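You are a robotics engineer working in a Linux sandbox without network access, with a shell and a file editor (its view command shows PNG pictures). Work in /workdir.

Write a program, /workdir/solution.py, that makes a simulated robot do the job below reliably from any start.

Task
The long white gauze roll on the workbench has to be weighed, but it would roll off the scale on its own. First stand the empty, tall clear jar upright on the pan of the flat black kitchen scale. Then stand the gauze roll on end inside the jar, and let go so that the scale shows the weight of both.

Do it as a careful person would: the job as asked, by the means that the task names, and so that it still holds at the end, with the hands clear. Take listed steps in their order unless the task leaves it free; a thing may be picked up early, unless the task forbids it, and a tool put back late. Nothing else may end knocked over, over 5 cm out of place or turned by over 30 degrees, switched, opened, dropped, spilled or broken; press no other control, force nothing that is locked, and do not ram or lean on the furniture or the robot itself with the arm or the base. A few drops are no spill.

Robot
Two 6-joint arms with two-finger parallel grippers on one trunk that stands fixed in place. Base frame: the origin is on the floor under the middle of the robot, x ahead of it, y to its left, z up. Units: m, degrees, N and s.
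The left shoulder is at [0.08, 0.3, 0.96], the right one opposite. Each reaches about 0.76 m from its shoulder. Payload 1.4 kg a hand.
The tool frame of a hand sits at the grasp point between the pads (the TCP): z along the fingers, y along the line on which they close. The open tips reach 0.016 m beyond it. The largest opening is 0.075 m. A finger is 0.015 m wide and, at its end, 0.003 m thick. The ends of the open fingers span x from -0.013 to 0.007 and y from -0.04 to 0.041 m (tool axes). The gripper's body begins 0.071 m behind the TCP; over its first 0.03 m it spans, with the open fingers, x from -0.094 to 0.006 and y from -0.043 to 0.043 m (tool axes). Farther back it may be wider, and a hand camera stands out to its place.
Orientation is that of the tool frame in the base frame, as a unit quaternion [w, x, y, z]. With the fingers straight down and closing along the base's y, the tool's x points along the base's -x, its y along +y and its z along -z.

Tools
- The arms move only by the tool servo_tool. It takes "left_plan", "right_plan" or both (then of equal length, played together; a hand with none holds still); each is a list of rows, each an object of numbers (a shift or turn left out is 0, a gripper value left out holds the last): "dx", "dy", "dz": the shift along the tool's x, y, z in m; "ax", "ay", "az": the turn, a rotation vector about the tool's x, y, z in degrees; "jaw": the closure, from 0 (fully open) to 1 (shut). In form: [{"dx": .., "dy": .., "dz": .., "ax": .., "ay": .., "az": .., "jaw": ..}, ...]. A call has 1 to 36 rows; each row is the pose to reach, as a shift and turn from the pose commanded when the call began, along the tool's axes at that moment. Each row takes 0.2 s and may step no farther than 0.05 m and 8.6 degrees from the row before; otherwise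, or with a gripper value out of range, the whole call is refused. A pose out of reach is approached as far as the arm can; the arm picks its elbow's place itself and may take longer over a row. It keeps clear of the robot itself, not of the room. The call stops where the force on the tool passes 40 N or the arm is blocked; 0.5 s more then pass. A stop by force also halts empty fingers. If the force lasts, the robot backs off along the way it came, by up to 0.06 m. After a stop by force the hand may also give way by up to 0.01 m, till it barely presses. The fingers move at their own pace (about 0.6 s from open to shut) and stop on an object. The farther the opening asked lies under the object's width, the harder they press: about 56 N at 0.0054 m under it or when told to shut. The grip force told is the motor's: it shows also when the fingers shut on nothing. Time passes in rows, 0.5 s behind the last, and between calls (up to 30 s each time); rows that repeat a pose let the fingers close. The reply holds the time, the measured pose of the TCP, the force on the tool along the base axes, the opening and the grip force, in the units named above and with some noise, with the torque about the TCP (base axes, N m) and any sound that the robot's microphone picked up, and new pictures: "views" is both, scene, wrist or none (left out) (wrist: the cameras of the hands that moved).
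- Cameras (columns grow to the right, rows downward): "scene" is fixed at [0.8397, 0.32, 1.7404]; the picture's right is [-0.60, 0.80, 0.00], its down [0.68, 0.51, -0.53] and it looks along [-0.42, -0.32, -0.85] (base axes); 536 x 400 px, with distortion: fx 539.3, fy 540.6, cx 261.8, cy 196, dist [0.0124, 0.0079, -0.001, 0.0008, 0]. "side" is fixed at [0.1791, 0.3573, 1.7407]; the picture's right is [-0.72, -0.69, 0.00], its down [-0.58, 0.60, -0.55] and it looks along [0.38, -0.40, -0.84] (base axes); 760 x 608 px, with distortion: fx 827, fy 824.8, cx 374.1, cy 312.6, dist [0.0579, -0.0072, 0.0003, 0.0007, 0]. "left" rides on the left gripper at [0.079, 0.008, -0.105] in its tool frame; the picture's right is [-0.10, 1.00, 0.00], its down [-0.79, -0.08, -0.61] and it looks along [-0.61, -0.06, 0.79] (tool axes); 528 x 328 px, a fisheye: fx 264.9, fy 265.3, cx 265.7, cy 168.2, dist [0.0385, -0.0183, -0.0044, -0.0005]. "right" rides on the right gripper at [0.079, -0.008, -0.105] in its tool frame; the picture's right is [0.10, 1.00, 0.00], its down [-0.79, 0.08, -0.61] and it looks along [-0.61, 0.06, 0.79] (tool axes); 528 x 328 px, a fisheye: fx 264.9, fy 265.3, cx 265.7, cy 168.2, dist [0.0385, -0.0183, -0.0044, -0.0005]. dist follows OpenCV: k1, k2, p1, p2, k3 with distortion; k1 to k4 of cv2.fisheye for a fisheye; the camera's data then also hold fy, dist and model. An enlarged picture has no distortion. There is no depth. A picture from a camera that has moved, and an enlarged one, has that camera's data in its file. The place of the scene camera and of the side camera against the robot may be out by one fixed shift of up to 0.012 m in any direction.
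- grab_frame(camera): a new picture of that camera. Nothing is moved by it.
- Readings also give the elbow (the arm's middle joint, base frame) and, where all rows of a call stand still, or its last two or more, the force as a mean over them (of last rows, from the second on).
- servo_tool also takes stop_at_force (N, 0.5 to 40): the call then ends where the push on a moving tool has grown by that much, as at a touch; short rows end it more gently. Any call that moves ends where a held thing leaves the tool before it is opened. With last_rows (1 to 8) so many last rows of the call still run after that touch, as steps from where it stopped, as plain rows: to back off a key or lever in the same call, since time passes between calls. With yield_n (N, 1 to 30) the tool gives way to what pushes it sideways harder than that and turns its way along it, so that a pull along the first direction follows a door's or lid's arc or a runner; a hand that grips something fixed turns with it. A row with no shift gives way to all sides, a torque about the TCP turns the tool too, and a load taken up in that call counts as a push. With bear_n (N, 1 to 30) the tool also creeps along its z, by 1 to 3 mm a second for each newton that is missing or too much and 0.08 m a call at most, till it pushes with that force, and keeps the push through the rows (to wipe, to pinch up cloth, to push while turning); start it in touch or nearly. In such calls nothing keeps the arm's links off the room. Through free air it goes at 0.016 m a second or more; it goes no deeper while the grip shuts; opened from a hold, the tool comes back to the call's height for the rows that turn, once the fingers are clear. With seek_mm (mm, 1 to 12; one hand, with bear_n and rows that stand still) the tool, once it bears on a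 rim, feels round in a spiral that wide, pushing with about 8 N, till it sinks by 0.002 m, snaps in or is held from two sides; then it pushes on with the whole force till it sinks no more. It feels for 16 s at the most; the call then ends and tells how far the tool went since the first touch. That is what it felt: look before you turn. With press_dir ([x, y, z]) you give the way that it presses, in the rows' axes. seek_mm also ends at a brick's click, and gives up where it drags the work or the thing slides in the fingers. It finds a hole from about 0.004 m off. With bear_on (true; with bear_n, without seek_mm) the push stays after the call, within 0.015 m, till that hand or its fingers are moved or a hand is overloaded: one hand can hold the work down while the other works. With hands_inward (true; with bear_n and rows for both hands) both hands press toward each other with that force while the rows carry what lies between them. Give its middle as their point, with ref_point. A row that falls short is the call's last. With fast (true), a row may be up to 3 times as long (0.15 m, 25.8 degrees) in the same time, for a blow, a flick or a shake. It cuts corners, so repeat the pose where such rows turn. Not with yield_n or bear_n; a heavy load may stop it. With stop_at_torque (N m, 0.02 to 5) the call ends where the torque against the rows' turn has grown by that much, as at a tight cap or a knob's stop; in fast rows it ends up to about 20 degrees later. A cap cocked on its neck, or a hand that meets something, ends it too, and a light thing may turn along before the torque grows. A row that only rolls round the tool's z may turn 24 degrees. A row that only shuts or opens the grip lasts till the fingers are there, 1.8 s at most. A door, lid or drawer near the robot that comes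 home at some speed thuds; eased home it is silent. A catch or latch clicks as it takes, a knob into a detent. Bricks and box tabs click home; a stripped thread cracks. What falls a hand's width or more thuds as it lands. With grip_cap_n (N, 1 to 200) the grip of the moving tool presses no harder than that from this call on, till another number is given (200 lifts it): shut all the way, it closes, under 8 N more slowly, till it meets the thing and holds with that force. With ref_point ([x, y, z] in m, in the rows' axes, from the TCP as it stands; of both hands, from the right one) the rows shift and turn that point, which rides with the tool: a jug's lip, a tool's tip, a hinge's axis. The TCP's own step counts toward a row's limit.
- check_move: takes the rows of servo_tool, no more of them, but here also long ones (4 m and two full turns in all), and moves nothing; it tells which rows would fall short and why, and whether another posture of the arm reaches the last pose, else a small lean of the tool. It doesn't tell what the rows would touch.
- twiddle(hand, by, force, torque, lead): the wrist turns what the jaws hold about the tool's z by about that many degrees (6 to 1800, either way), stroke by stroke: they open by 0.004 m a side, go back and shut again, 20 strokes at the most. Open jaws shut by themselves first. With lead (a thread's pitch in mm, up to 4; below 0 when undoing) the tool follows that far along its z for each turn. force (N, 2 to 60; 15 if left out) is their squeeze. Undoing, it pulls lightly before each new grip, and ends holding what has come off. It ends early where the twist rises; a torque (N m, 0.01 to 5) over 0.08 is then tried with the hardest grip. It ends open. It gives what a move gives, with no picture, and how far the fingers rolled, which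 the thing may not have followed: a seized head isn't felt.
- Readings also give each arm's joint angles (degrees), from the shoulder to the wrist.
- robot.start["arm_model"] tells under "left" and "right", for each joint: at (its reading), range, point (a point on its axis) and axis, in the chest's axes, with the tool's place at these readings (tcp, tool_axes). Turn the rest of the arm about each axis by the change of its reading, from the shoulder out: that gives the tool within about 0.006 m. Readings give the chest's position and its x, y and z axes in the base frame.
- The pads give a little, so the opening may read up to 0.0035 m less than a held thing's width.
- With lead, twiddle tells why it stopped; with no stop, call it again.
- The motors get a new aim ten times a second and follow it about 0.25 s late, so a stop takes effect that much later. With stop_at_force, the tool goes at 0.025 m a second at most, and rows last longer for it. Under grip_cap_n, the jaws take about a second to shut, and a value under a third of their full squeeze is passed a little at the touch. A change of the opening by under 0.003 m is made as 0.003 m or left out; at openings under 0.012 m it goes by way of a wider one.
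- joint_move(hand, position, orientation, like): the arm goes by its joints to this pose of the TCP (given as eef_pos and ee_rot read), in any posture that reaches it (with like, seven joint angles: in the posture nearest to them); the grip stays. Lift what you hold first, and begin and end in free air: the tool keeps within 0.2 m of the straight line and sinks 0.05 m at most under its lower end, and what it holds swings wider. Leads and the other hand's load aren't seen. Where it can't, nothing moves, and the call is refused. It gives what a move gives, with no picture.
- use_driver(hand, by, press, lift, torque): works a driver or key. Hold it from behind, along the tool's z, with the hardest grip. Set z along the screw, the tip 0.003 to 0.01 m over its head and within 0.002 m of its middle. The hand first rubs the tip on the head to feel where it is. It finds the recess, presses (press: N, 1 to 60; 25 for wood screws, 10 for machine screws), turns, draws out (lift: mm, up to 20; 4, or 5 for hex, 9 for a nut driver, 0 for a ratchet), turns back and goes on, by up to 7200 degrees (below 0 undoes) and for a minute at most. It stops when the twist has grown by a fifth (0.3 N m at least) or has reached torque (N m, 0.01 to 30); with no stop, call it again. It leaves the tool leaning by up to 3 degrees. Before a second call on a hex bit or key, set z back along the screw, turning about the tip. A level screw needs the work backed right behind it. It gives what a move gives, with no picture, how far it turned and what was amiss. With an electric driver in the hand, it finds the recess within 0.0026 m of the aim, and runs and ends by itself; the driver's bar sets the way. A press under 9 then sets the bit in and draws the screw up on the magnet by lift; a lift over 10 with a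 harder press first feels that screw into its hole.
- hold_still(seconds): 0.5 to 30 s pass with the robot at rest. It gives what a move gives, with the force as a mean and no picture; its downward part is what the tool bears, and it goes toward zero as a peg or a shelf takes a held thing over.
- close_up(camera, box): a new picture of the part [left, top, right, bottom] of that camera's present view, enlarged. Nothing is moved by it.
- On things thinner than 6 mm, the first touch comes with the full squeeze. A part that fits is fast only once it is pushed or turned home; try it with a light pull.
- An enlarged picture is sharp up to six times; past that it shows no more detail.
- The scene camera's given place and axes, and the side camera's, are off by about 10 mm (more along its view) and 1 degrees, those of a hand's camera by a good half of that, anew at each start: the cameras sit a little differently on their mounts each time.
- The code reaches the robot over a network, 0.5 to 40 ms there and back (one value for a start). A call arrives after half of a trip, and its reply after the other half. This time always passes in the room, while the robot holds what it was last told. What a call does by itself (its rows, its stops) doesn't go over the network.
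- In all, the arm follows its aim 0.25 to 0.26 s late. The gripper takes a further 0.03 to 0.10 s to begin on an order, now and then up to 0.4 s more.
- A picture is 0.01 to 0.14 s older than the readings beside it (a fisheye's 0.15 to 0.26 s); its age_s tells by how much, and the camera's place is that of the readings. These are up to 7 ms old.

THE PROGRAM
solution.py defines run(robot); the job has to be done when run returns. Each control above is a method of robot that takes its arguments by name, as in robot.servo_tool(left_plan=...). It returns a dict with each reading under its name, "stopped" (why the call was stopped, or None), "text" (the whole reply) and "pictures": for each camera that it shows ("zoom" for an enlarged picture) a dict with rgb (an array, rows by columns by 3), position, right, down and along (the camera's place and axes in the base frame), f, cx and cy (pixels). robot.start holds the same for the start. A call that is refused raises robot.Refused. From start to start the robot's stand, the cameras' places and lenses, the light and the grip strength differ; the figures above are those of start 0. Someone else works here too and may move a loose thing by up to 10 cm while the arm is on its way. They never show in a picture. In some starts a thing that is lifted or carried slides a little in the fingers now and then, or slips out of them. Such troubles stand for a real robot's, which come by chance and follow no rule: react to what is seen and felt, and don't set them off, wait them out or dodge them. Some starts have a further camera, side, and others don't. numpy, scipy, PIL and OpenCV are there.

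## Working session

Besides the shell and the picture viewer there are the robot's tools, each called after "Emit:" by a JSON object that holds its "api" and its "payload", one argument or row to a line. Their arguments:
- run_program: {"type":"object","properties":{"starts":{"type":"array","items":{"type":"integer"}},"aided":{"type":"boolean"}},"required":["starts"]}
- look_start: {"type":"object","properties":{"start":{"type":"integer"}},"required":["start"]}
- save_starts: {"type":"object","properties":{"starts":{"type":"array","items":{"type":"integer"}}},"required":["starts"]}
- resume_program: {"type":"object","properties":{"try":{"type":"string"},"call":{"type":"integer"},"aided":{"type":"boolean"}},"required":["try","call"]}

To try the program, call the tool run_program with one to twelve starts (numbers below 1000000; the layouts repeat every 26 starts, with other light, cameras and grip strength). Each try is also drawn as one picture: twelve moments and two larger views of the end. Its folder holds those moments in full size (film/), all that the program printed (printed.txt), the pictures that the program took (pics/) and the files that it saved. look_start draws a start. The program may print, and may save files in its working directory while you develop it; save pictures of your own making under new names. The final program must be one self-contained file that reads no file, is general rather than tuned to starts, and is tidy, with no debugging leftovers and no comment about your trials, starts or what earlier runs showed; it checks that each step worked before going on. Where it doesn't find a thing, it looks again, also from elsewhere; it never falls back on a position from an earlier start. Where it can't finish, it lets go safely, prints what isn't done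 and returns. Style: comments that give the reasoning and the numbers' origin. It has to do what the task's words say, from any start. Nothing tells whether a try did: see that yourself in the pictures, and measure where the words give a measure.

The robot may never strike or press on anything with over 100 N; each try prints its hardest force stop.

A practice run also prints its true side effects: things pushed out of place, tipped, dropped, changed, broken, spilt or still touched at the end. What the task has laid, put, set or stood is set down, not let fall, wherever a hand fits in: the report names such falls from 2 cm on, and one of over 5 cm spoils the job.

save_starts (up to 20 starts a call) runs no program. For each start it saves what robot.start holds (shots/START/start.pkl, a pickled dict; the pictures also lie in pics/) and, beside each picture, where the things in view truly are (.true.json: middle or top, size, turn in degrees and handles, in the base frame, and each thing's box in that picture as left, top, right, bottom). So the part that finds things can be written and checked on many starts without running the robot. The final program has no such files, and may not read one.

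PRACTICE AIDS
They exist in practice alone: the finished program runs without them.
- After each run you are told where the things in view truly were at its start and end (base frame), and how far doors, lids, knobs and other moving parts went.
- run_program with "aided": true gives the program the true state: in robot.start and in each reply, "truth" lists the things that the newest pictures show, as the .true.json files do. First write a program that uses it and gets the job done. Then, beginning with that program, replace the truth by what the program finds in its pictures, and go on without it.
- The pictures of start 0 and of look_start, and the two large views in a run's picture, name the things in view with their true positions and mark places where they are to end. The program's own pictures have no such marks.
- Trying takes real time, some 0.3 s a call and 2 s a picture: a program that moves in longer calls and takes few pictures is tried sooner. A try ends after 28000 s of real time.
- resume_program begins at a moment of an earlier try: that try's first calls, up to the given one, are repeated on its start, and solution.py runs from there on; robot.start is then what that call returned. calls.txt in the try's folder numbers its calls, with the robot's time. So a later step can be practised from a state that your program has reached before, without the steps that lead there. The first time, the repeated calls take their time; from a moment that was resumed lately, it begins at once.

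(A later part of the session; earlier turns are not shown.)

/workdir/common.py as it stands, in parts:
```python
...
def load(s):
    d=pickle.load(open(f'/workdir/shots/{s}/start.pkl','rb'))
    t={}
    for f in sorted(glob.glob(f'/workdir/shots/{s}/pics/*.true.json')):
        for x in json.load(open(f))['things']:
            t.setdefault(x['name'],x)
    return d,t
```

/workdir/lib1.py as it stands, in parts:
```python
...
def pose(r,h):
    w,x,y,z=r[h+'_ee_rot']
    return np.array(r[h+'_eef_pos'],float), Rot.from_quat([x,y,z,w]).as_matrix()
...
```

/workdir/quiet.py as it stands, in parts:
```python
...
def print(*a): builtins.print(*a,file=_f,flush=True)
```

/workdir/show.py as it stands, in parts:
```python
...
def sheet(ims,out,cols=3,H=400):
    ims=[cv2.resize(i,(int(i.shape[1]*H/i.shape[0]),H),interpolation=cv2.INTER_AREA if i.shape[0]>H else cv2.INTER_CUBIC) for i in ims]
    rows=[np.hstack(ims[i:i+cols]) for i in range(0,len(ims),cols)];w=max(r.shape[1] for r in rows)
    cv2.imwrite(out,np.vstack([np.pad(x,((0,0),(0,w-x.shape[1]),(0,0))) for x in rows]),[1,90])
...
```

```bash
cd /workdir && cat aid1.py && cat vis.py && cat fitfing.py && cat quiet.py && cat common.py && cat show.py
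```

```text
Z=np.array([0,0,1.])
def run(robot):
    b=B(robot)
    try: go(b)
    finally: b.save()
def hzoom(b,h,P,half,tag):
    c=b.r['pictures'][h];u,v=proj(c,P);w=half*c['f']/np.linalg.norm(np.array(P)-c['position'])
    H,W=c['rgb'].shape[:2]
    box=[int(max(0,u-w)),int(max(0,v-w)),int(min(W,u+w)),int(min(H,v+w))]
    try: b.keep(b.robot.close_up(camera=h,box=box),tag)
    except b.robot.Refused as e: print(e)
def state(b,tag):
    b.keep(b.robot.grab_frame(camera='scene'),tag)
    print('##',tag,b.r['clock'],{k[:6]:(b.T[k].get('centre') or b.T[k].get('top'),b.T[k].get('yaw'),b.T[k].get('tilt'),b.T[k].get('foot_top_z',[0])[0]) for k in('clear jar','gauze roll','kitchen scale pan')})
def go(b):
    T=b.T;h='left'
    C=lambda n:np.array(T[n].get('centre') or T[n]['top'])
    J=C('clear jar');G=C('gauze roll');S=C('kitchen scale pan')
    b.zoom('scene',J,0.16,'jar0');b.zoom('scene',S,0.16,'scale0')
    b.move(h,[0.36,0.3,1.02],tool(0,15),tag='up')
    state(b,'s1');J=C('clear jar')
    az=az_of(h,J);u=np.array([np.cos(np.radians(az)),np.sin(np.radians(az)),0])
    top=np.array([J[0],J[1],0.992])
    b.jmove(h,top-0.10*u+0.07*Z,tool(az,25),tag='look1',views='wrist');hzoom(b,h,top-0.03*Z,0.09,'look1')
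    b.jmove(h,top-0.05*u+0.06*Z,tool(az,40),tag='look2',views='wrist');hzoom(b,h,top-0.02*Z,0.08,'look2')
    state(b,'s2');J=C('clear jar');top=np.array([J[0],J[1],0.992])
    az=az_of(h,J)+8;R=tool(az,55);g=top+0.041*R[:,1]-0.012*Z-0.004*R[:,2]
    b.jmove(h,g-0.03*R[:,2]+0.03*Z,R,tag='pre',views='wrist',jaw=0.4);hzoom(b,h,top-0.01*Z,0.08,'pre')
    state(b,'s3');J=C('clear jar');top=np.array([J[0],J[1],0.992]);g=top+0.041*R[:,1]-0.012*Z-0.004*R[:,2]
    b.move(h,g,R,step=0.015,tag='in0');b.settle(h,g,R);b.keep(b.robot.grab_frame(camera=h),'in')
    b.move(h,pose(b.r,h)[0],tag='close',jaw=1.0,hold=4)
    b.zoom('scene',J,0.16,'jar1')
    if True:
        b.move(h,g+0.05*Z,R,step=0.015,tag='lift',views='wrist')
        state(b,'s4');S=C('kitchen scale pan');J=C('clear jar')
        p0,R0=pose(b.r,h);off=R0.T@(J-p0)
        via=(C('pink tub')*0.56+0.44*C('magenta tub')) if 'magenta tub' in T else (J+S)/2+[0.04,0,0]
        a2=az_of(h,S)+8;P=[]
        pts=[J,np.r_[via[:2],J[2]],np.r_[S[:2],J[2]]]
        for i,t in enumerate(np.linspace(0,2,13)[1:]):
            k=min(int(t),1);c=pts[k]+(pts[k+1]-pts[k])*(t-k);Ri=Rot.from_euler('z',(a2-az)*t/2,degrees=True).as_matrix()@R0
            P.append((c-Ri@off,Ri))
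        b.play(h,P,tag='carry',views='wrist')
        state(b,'s5');b.zoom('scene',S+0.08*Z,0.16,'jar2')
        p=pose(b.r,h)[0]
        gap=T['clear jar']['foot_top_z'][0]-0.838
        if gap<0: gap=-0.01
        b.move(h,p-Z*(gap-0.002),step=0.01,tag='down0');state(b,'s5b')
        for k in range(3):
            r=b.move(h,pose(b.r,h)[0]-Z*0.008,step=0.004,stop_at_force=6,tag='down');state(b,'s5c')
            if r['stopped']:break
        state(b,'s6')
    p,R=pose(b.r,h)
    b.move(h,p,tag='open',jaw=0.5,hold=3)
    b.move(h,p-0.05*R[:,2]+0.02*Z,step=0.02,tag='out',views='wrist')
    b.jmove(h,[0.42,0.25,1.12],tool(-30,50),tag='away',views='wrist')
    state(b,'s7');b.zoom('scene',S+0.08*Z,0.16,'jar3')
    h='right'
    if np.linalg.norm((C('clear jar')-C('kitchen scale pan'))[:2])>0.05:return
    b.move(h,[0.40,-0.3,0.97],tool(0,10),tag='up',views='wrist')
    def grasp():
        G=C('gauze roll');y=np.radians(T['gauze roll']['yaw']);d=np.array([np.cos(y),np.sin(y),0]);d*=np.sign(d[1])
        g=G-0.085*d;out=np.cross(d,Z)
        for lean in range(0,50,3):
            z=-Z*np.cos(np.radians(lean))+out*np.sin(np.radians(lean));R=np.column_stack([d,np.cross(z,d),z])
            if min(b.K[h].margin(b.K[h].ik(g+k*Z-k*0.5*out,R)) for k in(0,0.06))>10:break
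        print('lean',lean)
        return g,R,d,out
    g,R,d,out=grasp()
    b.jmove(h,g+0.08*Z-0.04*out,R,tag='rpre',views='wrist',jaw=0.3)
    state(b,'s8');g,R,d,out=grasp()
    b.move(h,g-0.04*R[:,2],R,tag='rpre2',views='wrist')
    b.move(h,g+0.003*Z,R,step=0.008,tag='rin',views='wrist',stop_at_force=15)
    b.zoom('scene',g,0.08,'rin')
    b.move(h,pose(b.r,h)[0],tag='rclose',jaw=1.0,hold=4,views='wrist')
    b.move(h,g+0.06*Z-0.02*out,R,step=0.02,tag='rlift',views='wrist')
    state(b,'s9')
    if b.r['right_opening']<0.01:return
    p0,R0=pose(b.r,h);tip=p0+0.2*R0[:,0];tip1=tip-0.08*d;R1=tool(az_of(h,tip1),90);a=Rot.from_matrix(R1@R0.T).as_rotvec();P=[]
    for t in np.linspace(0,1,21)[1:]:
        Ri=Rot.from_rotvec(a*t).as_matrix()@R0;P.append((tip+(tip1-tip)*t-0.2*Ri[:,0],Ri))
    print([int(b.K[h].margin(b.K[h].ik(*x))) for x in P])
    b.play(h,P,tag='rup',views='wrist')
    state(b,'s10');J=C('clear jar')
    p=pose(b.r,h)[0];b.move(h,[p[0],p[1],1.24],R1,tag='rhigh')
    state(b,'s11');off=C('gauze roll')-pose(b.r,h)[0];print('off',off)
    R2=tool(az_of(h,J),90)
    b.move(h,[J[0]-off[0],J[1]-off[1],1.24],R2,tag='rover',views='wrist')
    state(b,'s12');b.zoom('scene',J+0.1*Z,0.16,'over');b.keep(b.robot.grab_frame(camera='left'),'over')
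    p=pose(b.r,h)[0]
    off=C('gauze roll')-p;goal=np.r_[(C('clear jar')-off)[:2],p[2]];b.settle(h,goal,R2)
    gap=T['gauze roll']['foot_top_z'][0]-0.841
    b.move(h,goal-Z*(gap-0.012),R2,step=0.02,tag='rdown0',views='wrist');state(b,'s12b')
    for k in range(4):
        r=b.move(h,pose(b.r,h)[0]-Z*0.01,step=0.004,stop_at_force=5,tag='rdown');state(b,'s12c')
        if r['stopped']:break
    state(b,'s13');b.zoom('scene',J,0.16,'down')
    p,R=pose(b.r,h)
    b.move(h,p,tag='ropen',jaw=0.0,hold=3)
    b.move(h,p-0.08*R[:,2]+0.02*Z,step=0.02,tag='rout',views='wrist')
    state(b,'s14');b.zoom('scene',J,0.16,'end')
import numpy as np,cv2
from scipy.spatial.transform import Rotation as Rot
from geo import projq,camR
Z=np.array([0,0,1.])
BINS=24
def unit(v): return v/np.linalg.norm(v,axis=-1,keepdims=True)
class Pic:
    def __init__(s,c):
        s.c=c;s.rgb=c['rgb'];s.R=camR(c);s.p=np.array(c['position'],float);s.H,s.W=s.rgb.shape[:2];s._e={}
    def px(s,P): 
        q=(P-s.p)@s.R.T
        uv=projq(s.c,q);uv[q[...,2]<0.01]=-1e4
        return uv
    def ray(s,uv):
        c=s.c;uv=np.asarray(uv,float).reshape(-1,1,2);K=np.array([[c['f'],0,c['cx']],[0,c.get('fy',c['f']),c['cy']],[0,0,1]])
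        if c.get('model')=='fisheye': n=cv2.fisheye.undistortPoints(uv,K,np.array(c['dist'],float))
        else: n=cv2.undistortPoints(uv,K,np.array(c.get('dist',np.zeros(5)),float))
        return unit(np.c_[n.reshape(-1,2),np.ones(len(n))]@s.R)
    def edges(s,spread):
        if 'base' not in s._e:
            g=np.log(cv2.GaussianBlur(s.rgb.astype(np.float32),(0,0),0.9)+12)
            gx=cv2.Scharr(g,-1,1,0)/32;gy=cv2.Scharr(g,-1,0,1)/32
            xx,yy,xy=[cv2.GaussianBlur(a.sum(2),(0,0),0.6) for a in(gx*gx,gy*gy,gx*gy)]
            m=np.hypot(xx-yy,2*xy);floor=np.percentile(xx+yy,30)*6+2e-5
            w=m/(xx+yy+floor);th=np.arctan2(2*xy,xx-yy)
            s._e['base']=np.stack([w*np.exp(4*(np.cos(th-2*np.pi*k/BINS)-1)) for k in range(BINS)]).astype(np.float32)
        if spread not in s._e:
            s._e[spread]=np.stack([cv2.GaussianBlur(e,(0,0),spread)-cv2.GaussianBlur(e,(0,0),spread*2+3) for e in s._e['base']])
        return s._e[spread]
    def edge(s,P,T,spread):
        uv=s.px(P);d=s.px(P+1e-4*T)-uv
        k=np.rint((np.arctan2(d[...,1],d[...,0])/np.pi+0.5)*BINS).astype(int)%BINS
        u=uv[...,0];v=uv[...,1];ok=(u>=1)&(u<s.W-2)&(v>=1)&(v<s.H-2)
        u=np.where(ok,u,0);v=np.where(ok,v,0);i=v.astype(int);j=u.astype(int);a=u-j;b=v-i
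        E=s.edges(spread).ravel();n=(k*s.H+i)*s.W+j
        return ((E[n]*(1-a)+E[n+1]*a)*(1-b)+(E[n+s.W]*(1-a)+E[n+s.W+1]*a)*b)*ok,ok
def lathe(prof,top,axis,cam,n=48,step=0.004):
    """prof: (radius, depth below the top), first entry is the rim; top,axis Nx3"""
    v=cam-top;H=(v*axis).sum(-1,keepdims=True);e1=v-H*axis;D=np.linalg.norm(e1,axis=-1,keepdims=True);e1=e1/D;e2=np.cross(axis,e1)
    r=[];h=[];k=[];L=[]
    for i,((r0,h0),(r1,h1)) in enumerate(zip(prof,prof[1:])):
        m=step[i];t=(np.arange(m)+.5)/m
        r+=list(r0+(r1-r0)*t);h+=list(-(h0+(h1-h0)*t));k+=[-(r1-r0)/(h1-h0)]*m;L+=[i+2]*m
    r,h,k=np.array(r),np.array(h),np.array(k)
    c=(r+k*(H-h))/D;ok=np.abs(c)<1;c=np.clip(c,-1,1);sn=np.sqrt(1-c*c)
    a=(np.arange(n)+.5)*2*np.pi/n;one=np.ones_like(H);ca=np.cos(a)*one;sa=np.sin(a)*one
    b=np.linspace(-1.2,1.2,n//3);cb=np.cos(b)*one;sb=np.sin(b)*one;rb,hb=prof[-1];r0=prof[0][0]
    loc=[np.hstack(x) for x in([r0*ca,rb*cb,r*c,r*c],[r0*sa,rb*sb,r*sn,-r*sn],[0*ca,0*cb-hb,h*one,h*one])]
    tan=[np.hstack(x) for x in([-sa,-sb,k*c,k*c],[ca,cb,k*sn,-k*sn],[0*ca,0*cb,1+0*c,1+0*c])]
    F=np.stack([e1,e2,axis],1)
    return top[:,None]+np.stack(loc,-1)@F,np.stack(tan,-1)@F,np.hstack([ca<9,cb<9,ok,ok]),np.array([0]*n+[1]*len(b)+L+L)
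def cem(f,x0,sig,n=200,it=10,seed=0):
    rng=np.random.default_rng(seed);x=np.array(x0,float);C=np.diag(np.array(sig,float));best=(f(x[None])[0],x)
    for i in range(it):
        X=x+rng.standard_normal((n,len(x)))@C.T;X[0]=best[1];v=f(X);o=np.argsort(-v)[:n//8]
        best=(v[o[0]],X[o[0]]);D=X[o]-X[o].mean(0);x=X[o].mean(0)
        C=np.linalg.cholesky(0.75*D.T@D/len(o)+0.25*C@C.T+1e-14*np.eye(len(x)))
    return best
def tiltaxis(t): return unit(np.c_[t,np.ones(len(t))])
def draw(pic,P,ok=None,im=None,col=(0,255,0)):
    im=pic.rgb[:,:,::-1].copy() if im is None else im
    uv=pic.px(P)
    if ok is not None: uv=uv[ok]
    for u,v in uv.reshape(-1,2):
        if 0<=u<pic.W and 0<=v<pic.H: cv2.circle(im,(int(u*16),int(v*16)),20,col,-1,cv2.LINE_AA,4)
    return im
from common import *
from vis import *
from show import sheet
from lib1 import pose
from scipy.optimize import least_squares
ZS=np.array([0.015,0.0,-0.015,-0.03,-0.04,-0.05])
def finger(sh,o):
    P=[];T=[]
    outer=np.c_[np.full(6,0.006),o+sh[:6],ZS];inner=np.array([[sh[6],o,0.014],[sh[7],o,-0.008],[sh[8],o,-0.028]]);tip=np.array([[0.006,o,0.016+sh[9]],[0.006,o+0.003,0.016+sh[9]]])
    for sg in(1,-1):
        for line,m in((outer,5),(inner,10),(tip,2)):
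            line=line*[1,sg,1]
            for a,b in zip(line,line[1:]):
                t=(np.arange(m)+.5)/m;P.append(a+np.outer(t,b-a));T.append(np.tile(unit(b-a),(m,1)))
    return np.vstack(P),np.vstack(T)
def toolpic(r,h):
    p,R=pose(r,h);c=dict(r['pictures'][h]);sg=1 if h=='left' else -1
    c['position']=np.array([0.079,0.008*sg,-0.105])
    for k in('right','down','along'):c[k]=R.T@c[k]
    return Pic(c)
def sc(pic,P,T,X,spread):
    a=pic.R[2];Q=P-X[:,None,:3]+X[:,None,3:4]*np.cross(a,P-[0,0,0.0])
    e,ok=pic.edge(Q,np.broadcast_to(T,Q.shape),spread);return e.mean(1)
def fit(pics,sh,o):
    P,T=finger(sh,o);f=lambda sp:lambda X:sum(sc(p,P,T,X,sp) for p in pics)/len(pics)-0.002*((X/[.004,.004,.004,.01])**2).sum(1)
    v,x=cem(f(3),np.zeros(4),[.005,.005,.005,.01],n=400,it=6);v,x=cem(f(1),x,[.001,.001,.001,.004],n=150,it=6);return v,x
if __name__=='__main__':
    sh=np.array([0.003,0.007,0.014,0.020,0.021,0.019,-0.004,-0.03,-0.06,0])
    L=pickle.load(open('runs/006_start3/log.pkl','rb'));r=[r for t,r in L if t=='look2'][0];pic=toolpic(r,'left')
    def bp(uv,ax,val):
        d=pic.ray(np.array(uv,float)/2.4+[80-.5,110-.5-523/2.4]);return pic.p+d*((val-pic.p[ax])/d[:,ax])[:,None]
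    a=bp([(622,572),(660,618),(700,665),(770,725),(835,785),(868,835),(902,893)],0,0.006);b=bp([(262,604),(230,645),(190,692),(110,780),(45,850),(25,893)],0,0.006)

    sh=np.array([0.0025,0.005,0.008,0.0129,0.0172,0.0213,-0.003,-0.023,-0.0367,0])
    sets=[]
    for s in range(12):
        d,t=load(s)
        for h in('left','right'):sets.append(([toolpic(d,h)],0.0375))
    for d in sorted(glob.glob('runs/007_*'))[:8]:
        L=pickle.load(open(d+'/log.pkl','rb'));ps=[toolpic(r,'left') for t,r in L if t=='look2' and 'left' in r['pictures']]
        if ps:sets.append((ps,0.0375))
    for it in range(7):
        out=[fit(p,sh,o) for p,o in sets];X=np.array([o[1] for o in out]);print(np.mean([o[0] for o in out]),(X.mean(0)*1000).round(1),(X.std(0)*1000).round(1))
        X=X-np.median(X,0)*[1,0,1,0]
        for p,o in sets:p[0]._e.pop(3,None)
        _,sh=cem(lambda S:np.array([np.mean([sc(p[0],*finger(q,o),x[None],1)[0] for (p,o),x in zip(sets,X)]) for q in S]),sh,np.array([1,1,1,1,1,1,3,4,6,1])*0.0004,n=80,it=7,seed=it)
        print(sh.round(4).tolist())
    print(np.round([o[0] for o in out],2))
    ims=[]
    for (p,o),x in list(zip(sets,[o[1] for o in out]))[::4]:
        P,T=finger(sh,o);ims.append(draw(p[0],P-x[:3]+x[3]*np.cross(p[0].R[2],P))[100:,60:480])
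    sheet(ims,'v/a.jpg',4,260)
import builtins
_f=open('out.txt','w')
def print(*a): builtins.print(*a,file=_f,flush=True)
import pickle, json, numpy as np, cv2, glob, os
def load(s):
    d=pickle.load(open(f'/workdir/shots/{s}/start.pkl','rb'))
    t={}
    for f in sorted(glob.glob(f'/workdir/shots/{s}/pics/*.true.json')):
        for x in json.load(open(f))['things']:
            t.setdefault(x['name'],x)
    return d,t
import sys,pickle,cv2,numpy as np
def sheet(ims,out,cols=3,H=400):
    ims=[cv2.resize(i,(int(i.shape[1]*H/i.shape[0]),H),interpolation=cv2.INTER_AREA if i.shape[0]>H else cv2.INTER_CUBIC) for i in ims]
    rows=[np.hstack(ims[i:i+cols]) for i in range(0,len(ims),cols)];w=max(r.shape[1] for r in rows)
    cv2.imwrite(out,np.vstack([np.pad(x,((0,0),(0,w-x.shape[1]),(0,0))) for x in rows]),[1,90])
if __name__=='__main__':
    L=pickle.load(open(sys.argv[1]+'/log.pkl','rb'));cams=sys.argv[2].split(',');ims=[]
    tags=sys.argv[5].split(',') if len(sys.argv)>5 else None
    for i,(t,r) in enumerate(L):
        if t=='start' or (tags and t not in tags):continue
        for c,p in (r.get('pictures') or {}).items():
            if c in cams:
                im=p['rgb'][:,:,::-1].copy();cv2.putText(im,f'{i} {t}',(5,22),0,0.7,(0,255,0),2);ims.append(im)
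    sheet(ims,'/workdir/v/a.jpg',int(sys.argv[3]) if len(sys.argv)>3 else 3,int(sys.argv[4]) if len(sys.argv)>4 else 400)
```

```bash
cd /workdir && python3 -c "
from common import *
from show import sheet
ims=[]
for s in range(12):
    d,t=load(s); im=d['pictures']['scene']['rgb'][:,:,::-1].copy(); cv2.putText(im,str(s),(5,22),0,0.7,(0,255,0),2); ims.append(im)
sheet(ims,'v/a.jpg',3,400)
d,t=load(0)
print(d.keys())
for k,v in t.items(): print(k,v)
print({k:(v if k!='rgb' else v.shape) for k,v in d['pictures']['left'].items()})
"
```

```text
dict_keys(['stopped', 'text', 'clock', 'left_eef_pos', 'left_ee_rot', 'left_contact_force', 'left_moment', 'left_opening', 'left_gripper_force', 'left_joint angles', 'left_elbow', 'right_eef_pos', 'right_ee_rot', 'right_contact_force', 'right_moment', 'right_opening', 'right_gripper_force', 'right_joint angles', 'right_elbow', 'chest position', 'chest axes', 'pictures', 'arm_model'])
clear jar {'name': 'clear jar', 'centre': [0.59, 0.226, 0.906], 'size': [0.104, 0.099, 0.172], 'yaw': -142.0, 'tilt': 0, 'foot_top_z': [0.82, 0.992], 'box': [145, 235, 272, 409]}
kitchen scale pan {'name': 'kitchen scale pan', 'top': [0.612, 0.048, 0.838], 'size': [0.146, 0.14], 'yaw': 138.0}
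gauze roll {'name': 'gauze roll', 'centre': [0.55, -0.166, 0.833], 'size': [0.235, 0.026, 0.026], 'yaw': -75.0, 'tilt': 9, 'foot_top_z': [0.818, 0.848], 'box': [-9, 229, 45, 271]}
steel comb {'name': 'steel comb', 'centre': [0.497, -0.186, 0.823], 'size': [0.11, 0.038, 0.006], 'yaw': -107.0, 'tilt': 0, 'foot_top_z': [0.82, 0.826], 'box': [-26, 206, -3, 227]}
pink tub {'name': 'pink tub', 'centre': [0.521, 0.143, 0.872], 'size': [0.098, 0.093, 0.104], 'yaw': -142.0, 'tilt': 0, 'foot_top_z': [0.82, 0.924], 'box': [54, 200, 166, 339]}
red spatula {'name': 'red spatula', 'centre': [0.522, 0.141, 0.874], 'size': [0.03, 0.006, 0.122], 'yaw': -142.0, 'tilt': 38, 'foot_top_z': [0.824, 0.923], 'box': [94, 300, 132, 327]}
tape roll {'name': 'tape roll', 'centre': [0.4, -0.092, 0.845], 'size': [0.063, 0.052, 0.049], 'yaw': -113.0, 'tilt': 0, 'foot_top_z': [0.82, 0.869], 'box': [-37, 158, -1, 213]}
alcohol bottle {'name': 'alcohol bottle', 'centre': [0.332, -0.098, 0.894], 'size': [0.066, 0.066, 0.148], 'yaw': -177.0, 'tilt': 0, 'foot_top_z': [0.82, 0.968], 'box': [-37, 128, -30, 159]}
dryer nozzle {'name': 'dryer nozzle', 'centre': [0.452, 0.021, 0.849], 'size': [0.087, 0.062, 0.059], 'yaw': -106.0, 'tilt': 0, 'foot_top_z': [0.82, 0.879], 'box': [-11, 180, 76, 252]}
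kitchen scale tare button {'name': 'kitchen scale tare button', 'centre': [0.642, 0.162, 0.839], 'handles': [[0.642, 0.162, 0.841]], 'moves': 'slides', 'axis': [0.0, 0.0, -1.0], 'now': -0.0, 'shut_open': [0.0, 0.002]}
thin flex {'name': 'thin flex', 'centre': [0.38, -0.014, 0.812], 'corners': [[0.47, -0.116, 0.823], [0.47, -0.116, 0.823], [0.324, 0.05, 0.745], [0.308, 0.03, 0.792]], 'top_z': 0.829, 'box': [-20, 59, 43, 187]}
black transformer {'name': 'black transformer', 'centre': [0.5, 0.081, 0.662], 'size': [0.09, 0.11, 0.075], 'yaw': -132.0, 'tilt': 0, 'foot_top_z': [0.625, 0.7], 'box': [106, 98, 175, 171]}
kitchen scale {'name': 'kitchen scale', 'centre': [0.625, 0.062, 0.829], 'size': [0.17, 0.22, 0.018], 'yaw': 138.0, 'tilt': 0, 'foot_top_z': [0.82, 0.838], 'box': [57, 226, 213, 297]}
magenta tub {'name': 'magenta tub', 'centre': [0.75, 0.229, 0.898], 'size': [0.14, 0.14, 0.155], 'yaw': -132.0, 'tilt': 0, 'foot_top_z': [0.82, 0.975], 'box': [192, 291, 275, 395]}
old receipt {'name': 'old receipt', 'centre': [0.694, -0.098, 0.82], 'corners': [[0.759, -0.135, 0.82], [0.747, -0.045, 0.82], [0.629, -0.061, 0.82], [0.641, -0.151, 0.82]], 'top_z': 0.821, 'own_corners': [[0.629, -0.061, 0.82], [0.641, -0.151, 0.82], [0.759, -0.135, 0.82], [0.747, -0.045, 0.82]], 'lies_open': 1.0, 'box': [51, 265, 76, 285]}
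black flex {'name': 'black flex', 'centre': [0.763, -0.305, 0.853], 'corners': [[0.89, -0.494, 0.877], [0.97, -0.279, 0.824], [0.77, 0.003, 0.83], [0.578, -0.328, 0.84]], 'top_z': 0.899, 'box': [-13, 247, 125, 348]}
{'position': array([0.3167, 0.3068, 0.9972]), 'right': array([0.1086, 0.994 , 0.0067]), 'down': array([ 0.7932, -0.0907,  0.6022]), 'along': array([ 0.5992, -0.0601, -0.7984]), 'f': 264.9, 'cx': 265.7, 'cy': 168.2, 'fy': 265.3, 'dist': array([ 0.0385, -0.0183, -0.0044, -0.0005]), 'model': 'fisheye', 'age_s': 0.191, 'rgb': (328, 528, 3)}
```

View /workdir/v/a.jpg

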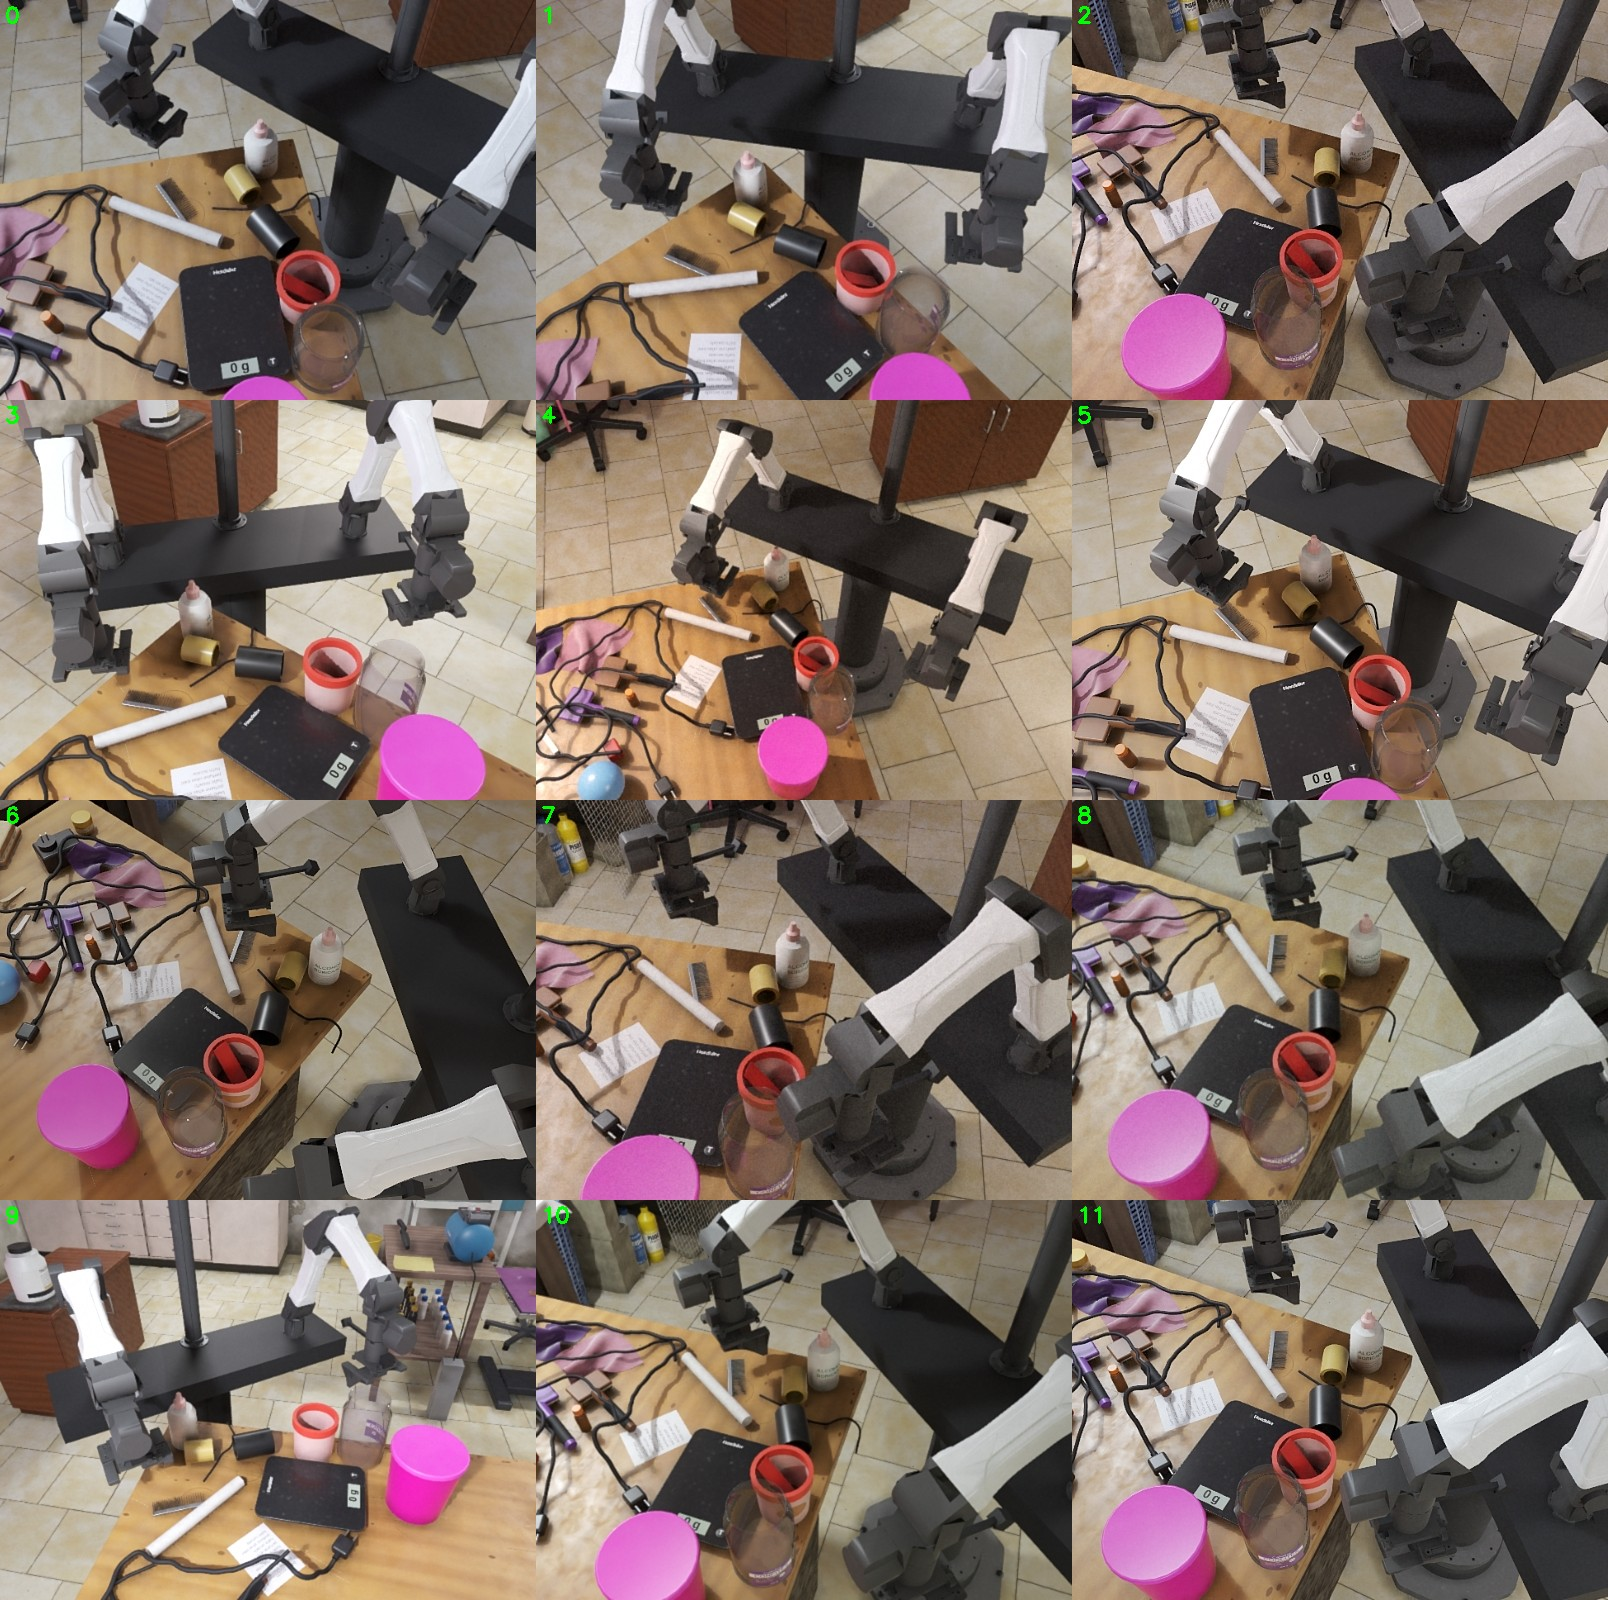

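```bash
cd /workdir && python3 -c "
import pickle,cv2,numpy as np
from show import sheet
ims=[]
for s in (1,4,13):
    L=pickle.load(open(f'runs/007_start{s}/log.pkl','rb'))
    for t,r in L:
        if t in('look1','look2','pre') and 'zoom' in r['pictures']: ims.append(r['pictures']['zoom']['rgb'][:,:,::-1])
        if t=='jar0': ims.append(r['pictures']['zoom']['rgb'][:,:,::-1])
print([i.shape for i in ims])
sheet(ims,'v/a.jpg',4,400)
"
```

```text
[(396, 536, 3), (528, 528, 3), (528, 528, 3), (528, 528, 3), (396, 536, 3), (528, 528, 3), (528, 528, 3), (528, 528, 3), (396, 536, 3), (528, 528, 3), (528, 528, 3), (528, 528, 3)]
```

View /workdir/v/a.jpg

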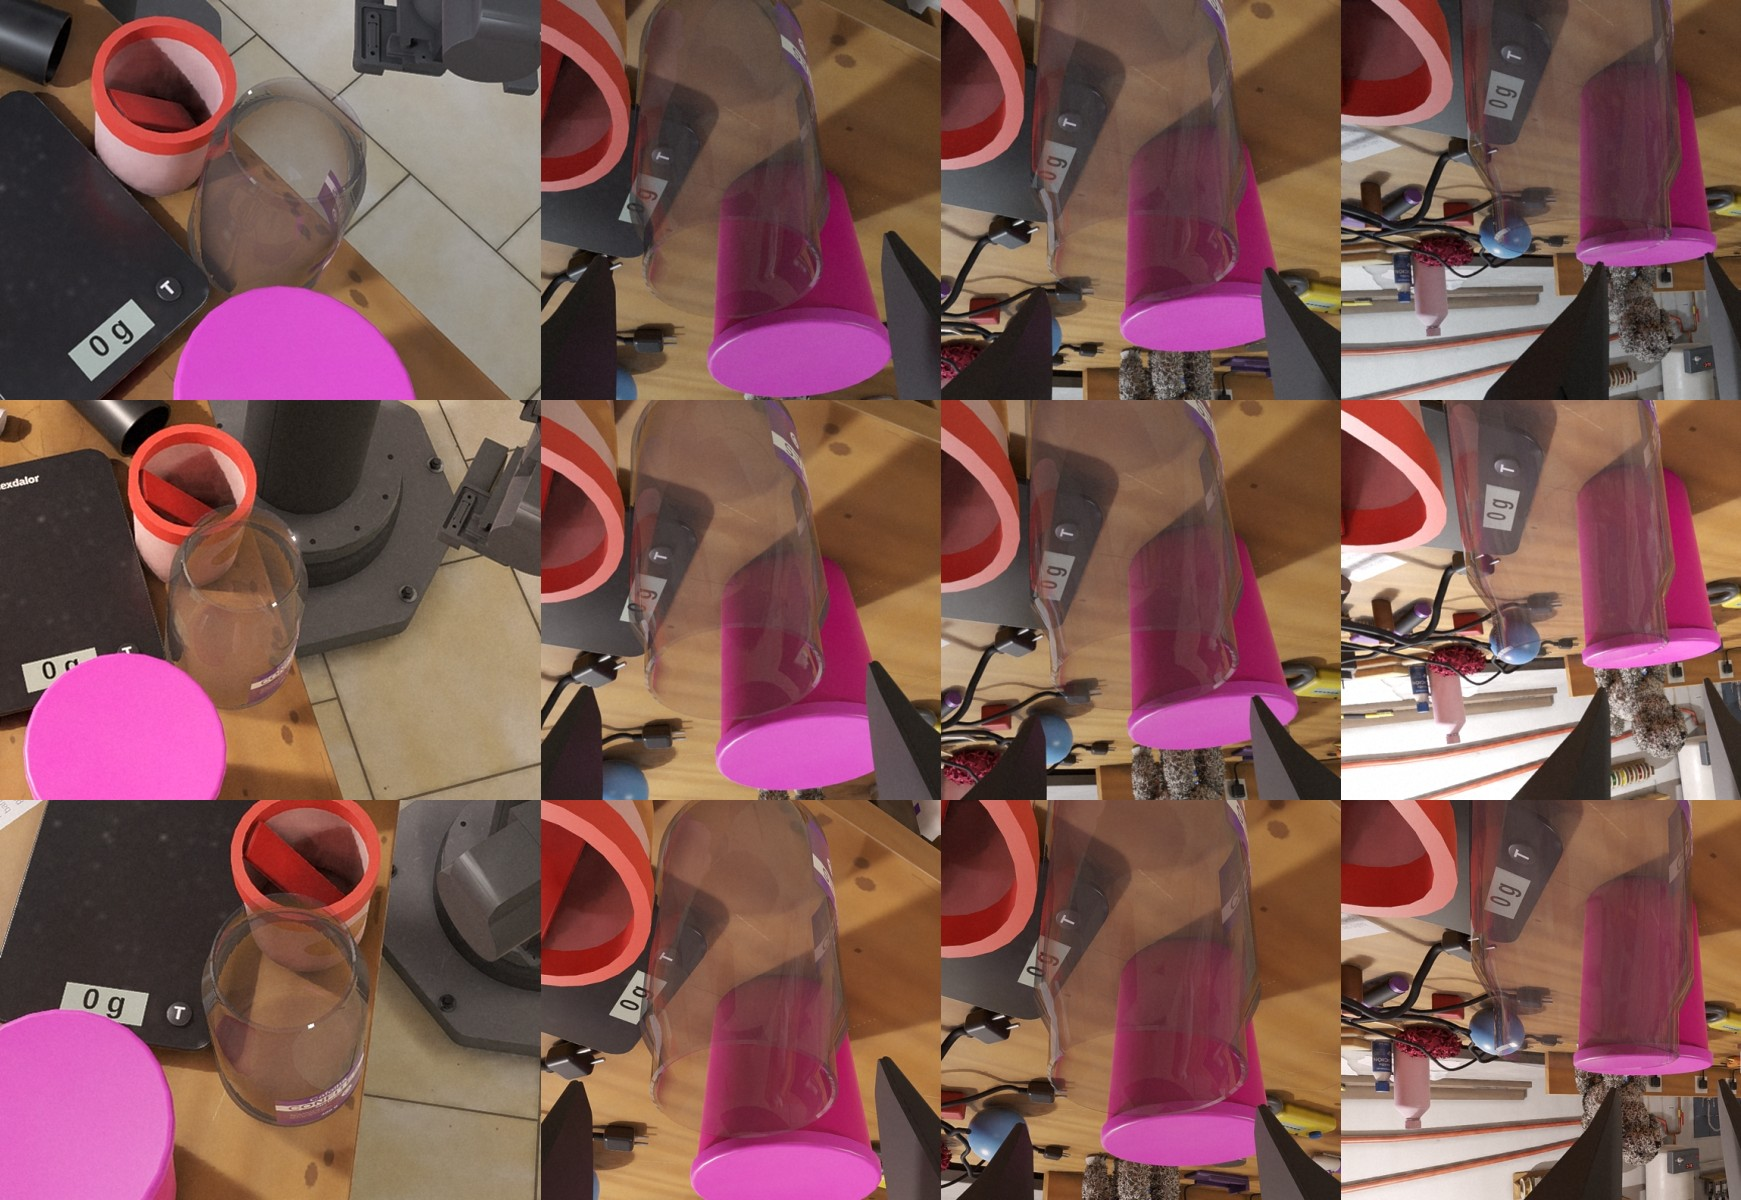

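```bash
cd /workdir && python3 -c "
import pickle,cv2,numpy as np
from show import sheet
ims=[]
for s in (1,9,13):
    L=pickle.load(open(f'runs/007_start{s}/log.pkl','rb'))
    for t,r in L:
        for c in r.get('pictures',{}):
            if (t,c) in(('rpre','right'),('rpre2','right'),('rup','right'),('over','left'),('over','zoom'),('jar2','zoom')): 
                im=r['pictures'][c]['rgb'][:,:,::-1].copy();cv2.putText(im,f'{s} {t}',(5,22),0,0.7,(0,255,0),2);ims.append(im)
print([i.shape for i in ims])
sheet(ims,'v/a.jpg',3,300)
from common import *
from lib1 import pose
for s in range(6):
    d,t=load(s)
    for h in ('left','right'):
        p,R=pose(d,h);c=d['pictures'][h];print(s,h,(R.T@(c['position']-p)).round(4),(R.T@c['along']).round(3),c['f'],c['cx'],c['cy'])
print(d['arm_model']['left']['range'],d['arm_model']['right']['range'])
"
```

```text
[(396, 536, 3), (328, 528, 3), (328, 528, 3), (328, 528, 3), (396, 536, 3), (328, 528, 3), (396, 536, 3), (328, 528, 3), (328, 528, 3), (328, 528, 3), (396, 536, 3), (328, 528, 3), (396, 536, 3), (328, 528, 3), (328, 528, 3), (328, 528, 3), (396, 536, 3), (328, 528, 3)]
0 left [ 0.0784  0.0073 -0.1054] [-0.611 -0.058  0.79 ] 264.9 265.7 168.2
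0 right [ 0.0801 -0.0086 -0.1041] [-0.611  0.062  0.789] 264.9 265.7 168.2
1 left [ 0.0806  0.0072 -0.1037] [-0.608 -0.058  0.792] 264.9 265.7 168.2
1 right [ 0.08   -0.0082 -0.1041] [-0.611  0.059  0.79 ] 264.9 265.7 168.2
2 left [ 0.0784  0.0075 -0.1053] [-0.608 -0.06   0.792] 264.9 265.7 168.2
2 right [ 0.0768 -0.0081 -0.0999] [-0.607  0.059  0.792] 264.9 265.7 168.2
3 left [ 0.0786  0.0073 -0.1052] [-0.608 -0.06   0.791] 264.9 265.7 168.2
3 right [ 0.0787 -0.0083 -0.1023] [-0.609  0.062  0.791] 264.9 265.7 168.2
4 left [ 0.0781  0.0073 -0.1055] [-0.609 -0.058  0.791] 264.9 265.7 168.2
4 right [ 0.0801 -0.0082 -0.1041] [-0.61   0.061  0.79 ] 264.9 265.7 168.2
5 left [ 0.0784  0.0071 -0.1051] [-0.608 -0.059  0.792] 264.9 265.7 168.2
5 right [ 0.0801 -0.0085 -0.1043] [-0.607  0.061  0.792] 264.9 265.7 168.2
[[-148.0, 173.0], [-88.0, 118.0], [0.0, 0.0], [2.0, 175.0], [-88.0, 88.0], [2.0, 178.0], [-118.0, 118.0]] [[-148.0, 173.0], [-88.0, 118.0], [0.0, 0.0], [2.0, 175.0], [-88.0, 88.0], [2.0, 178.0], [-118.0, 118.0]]
```

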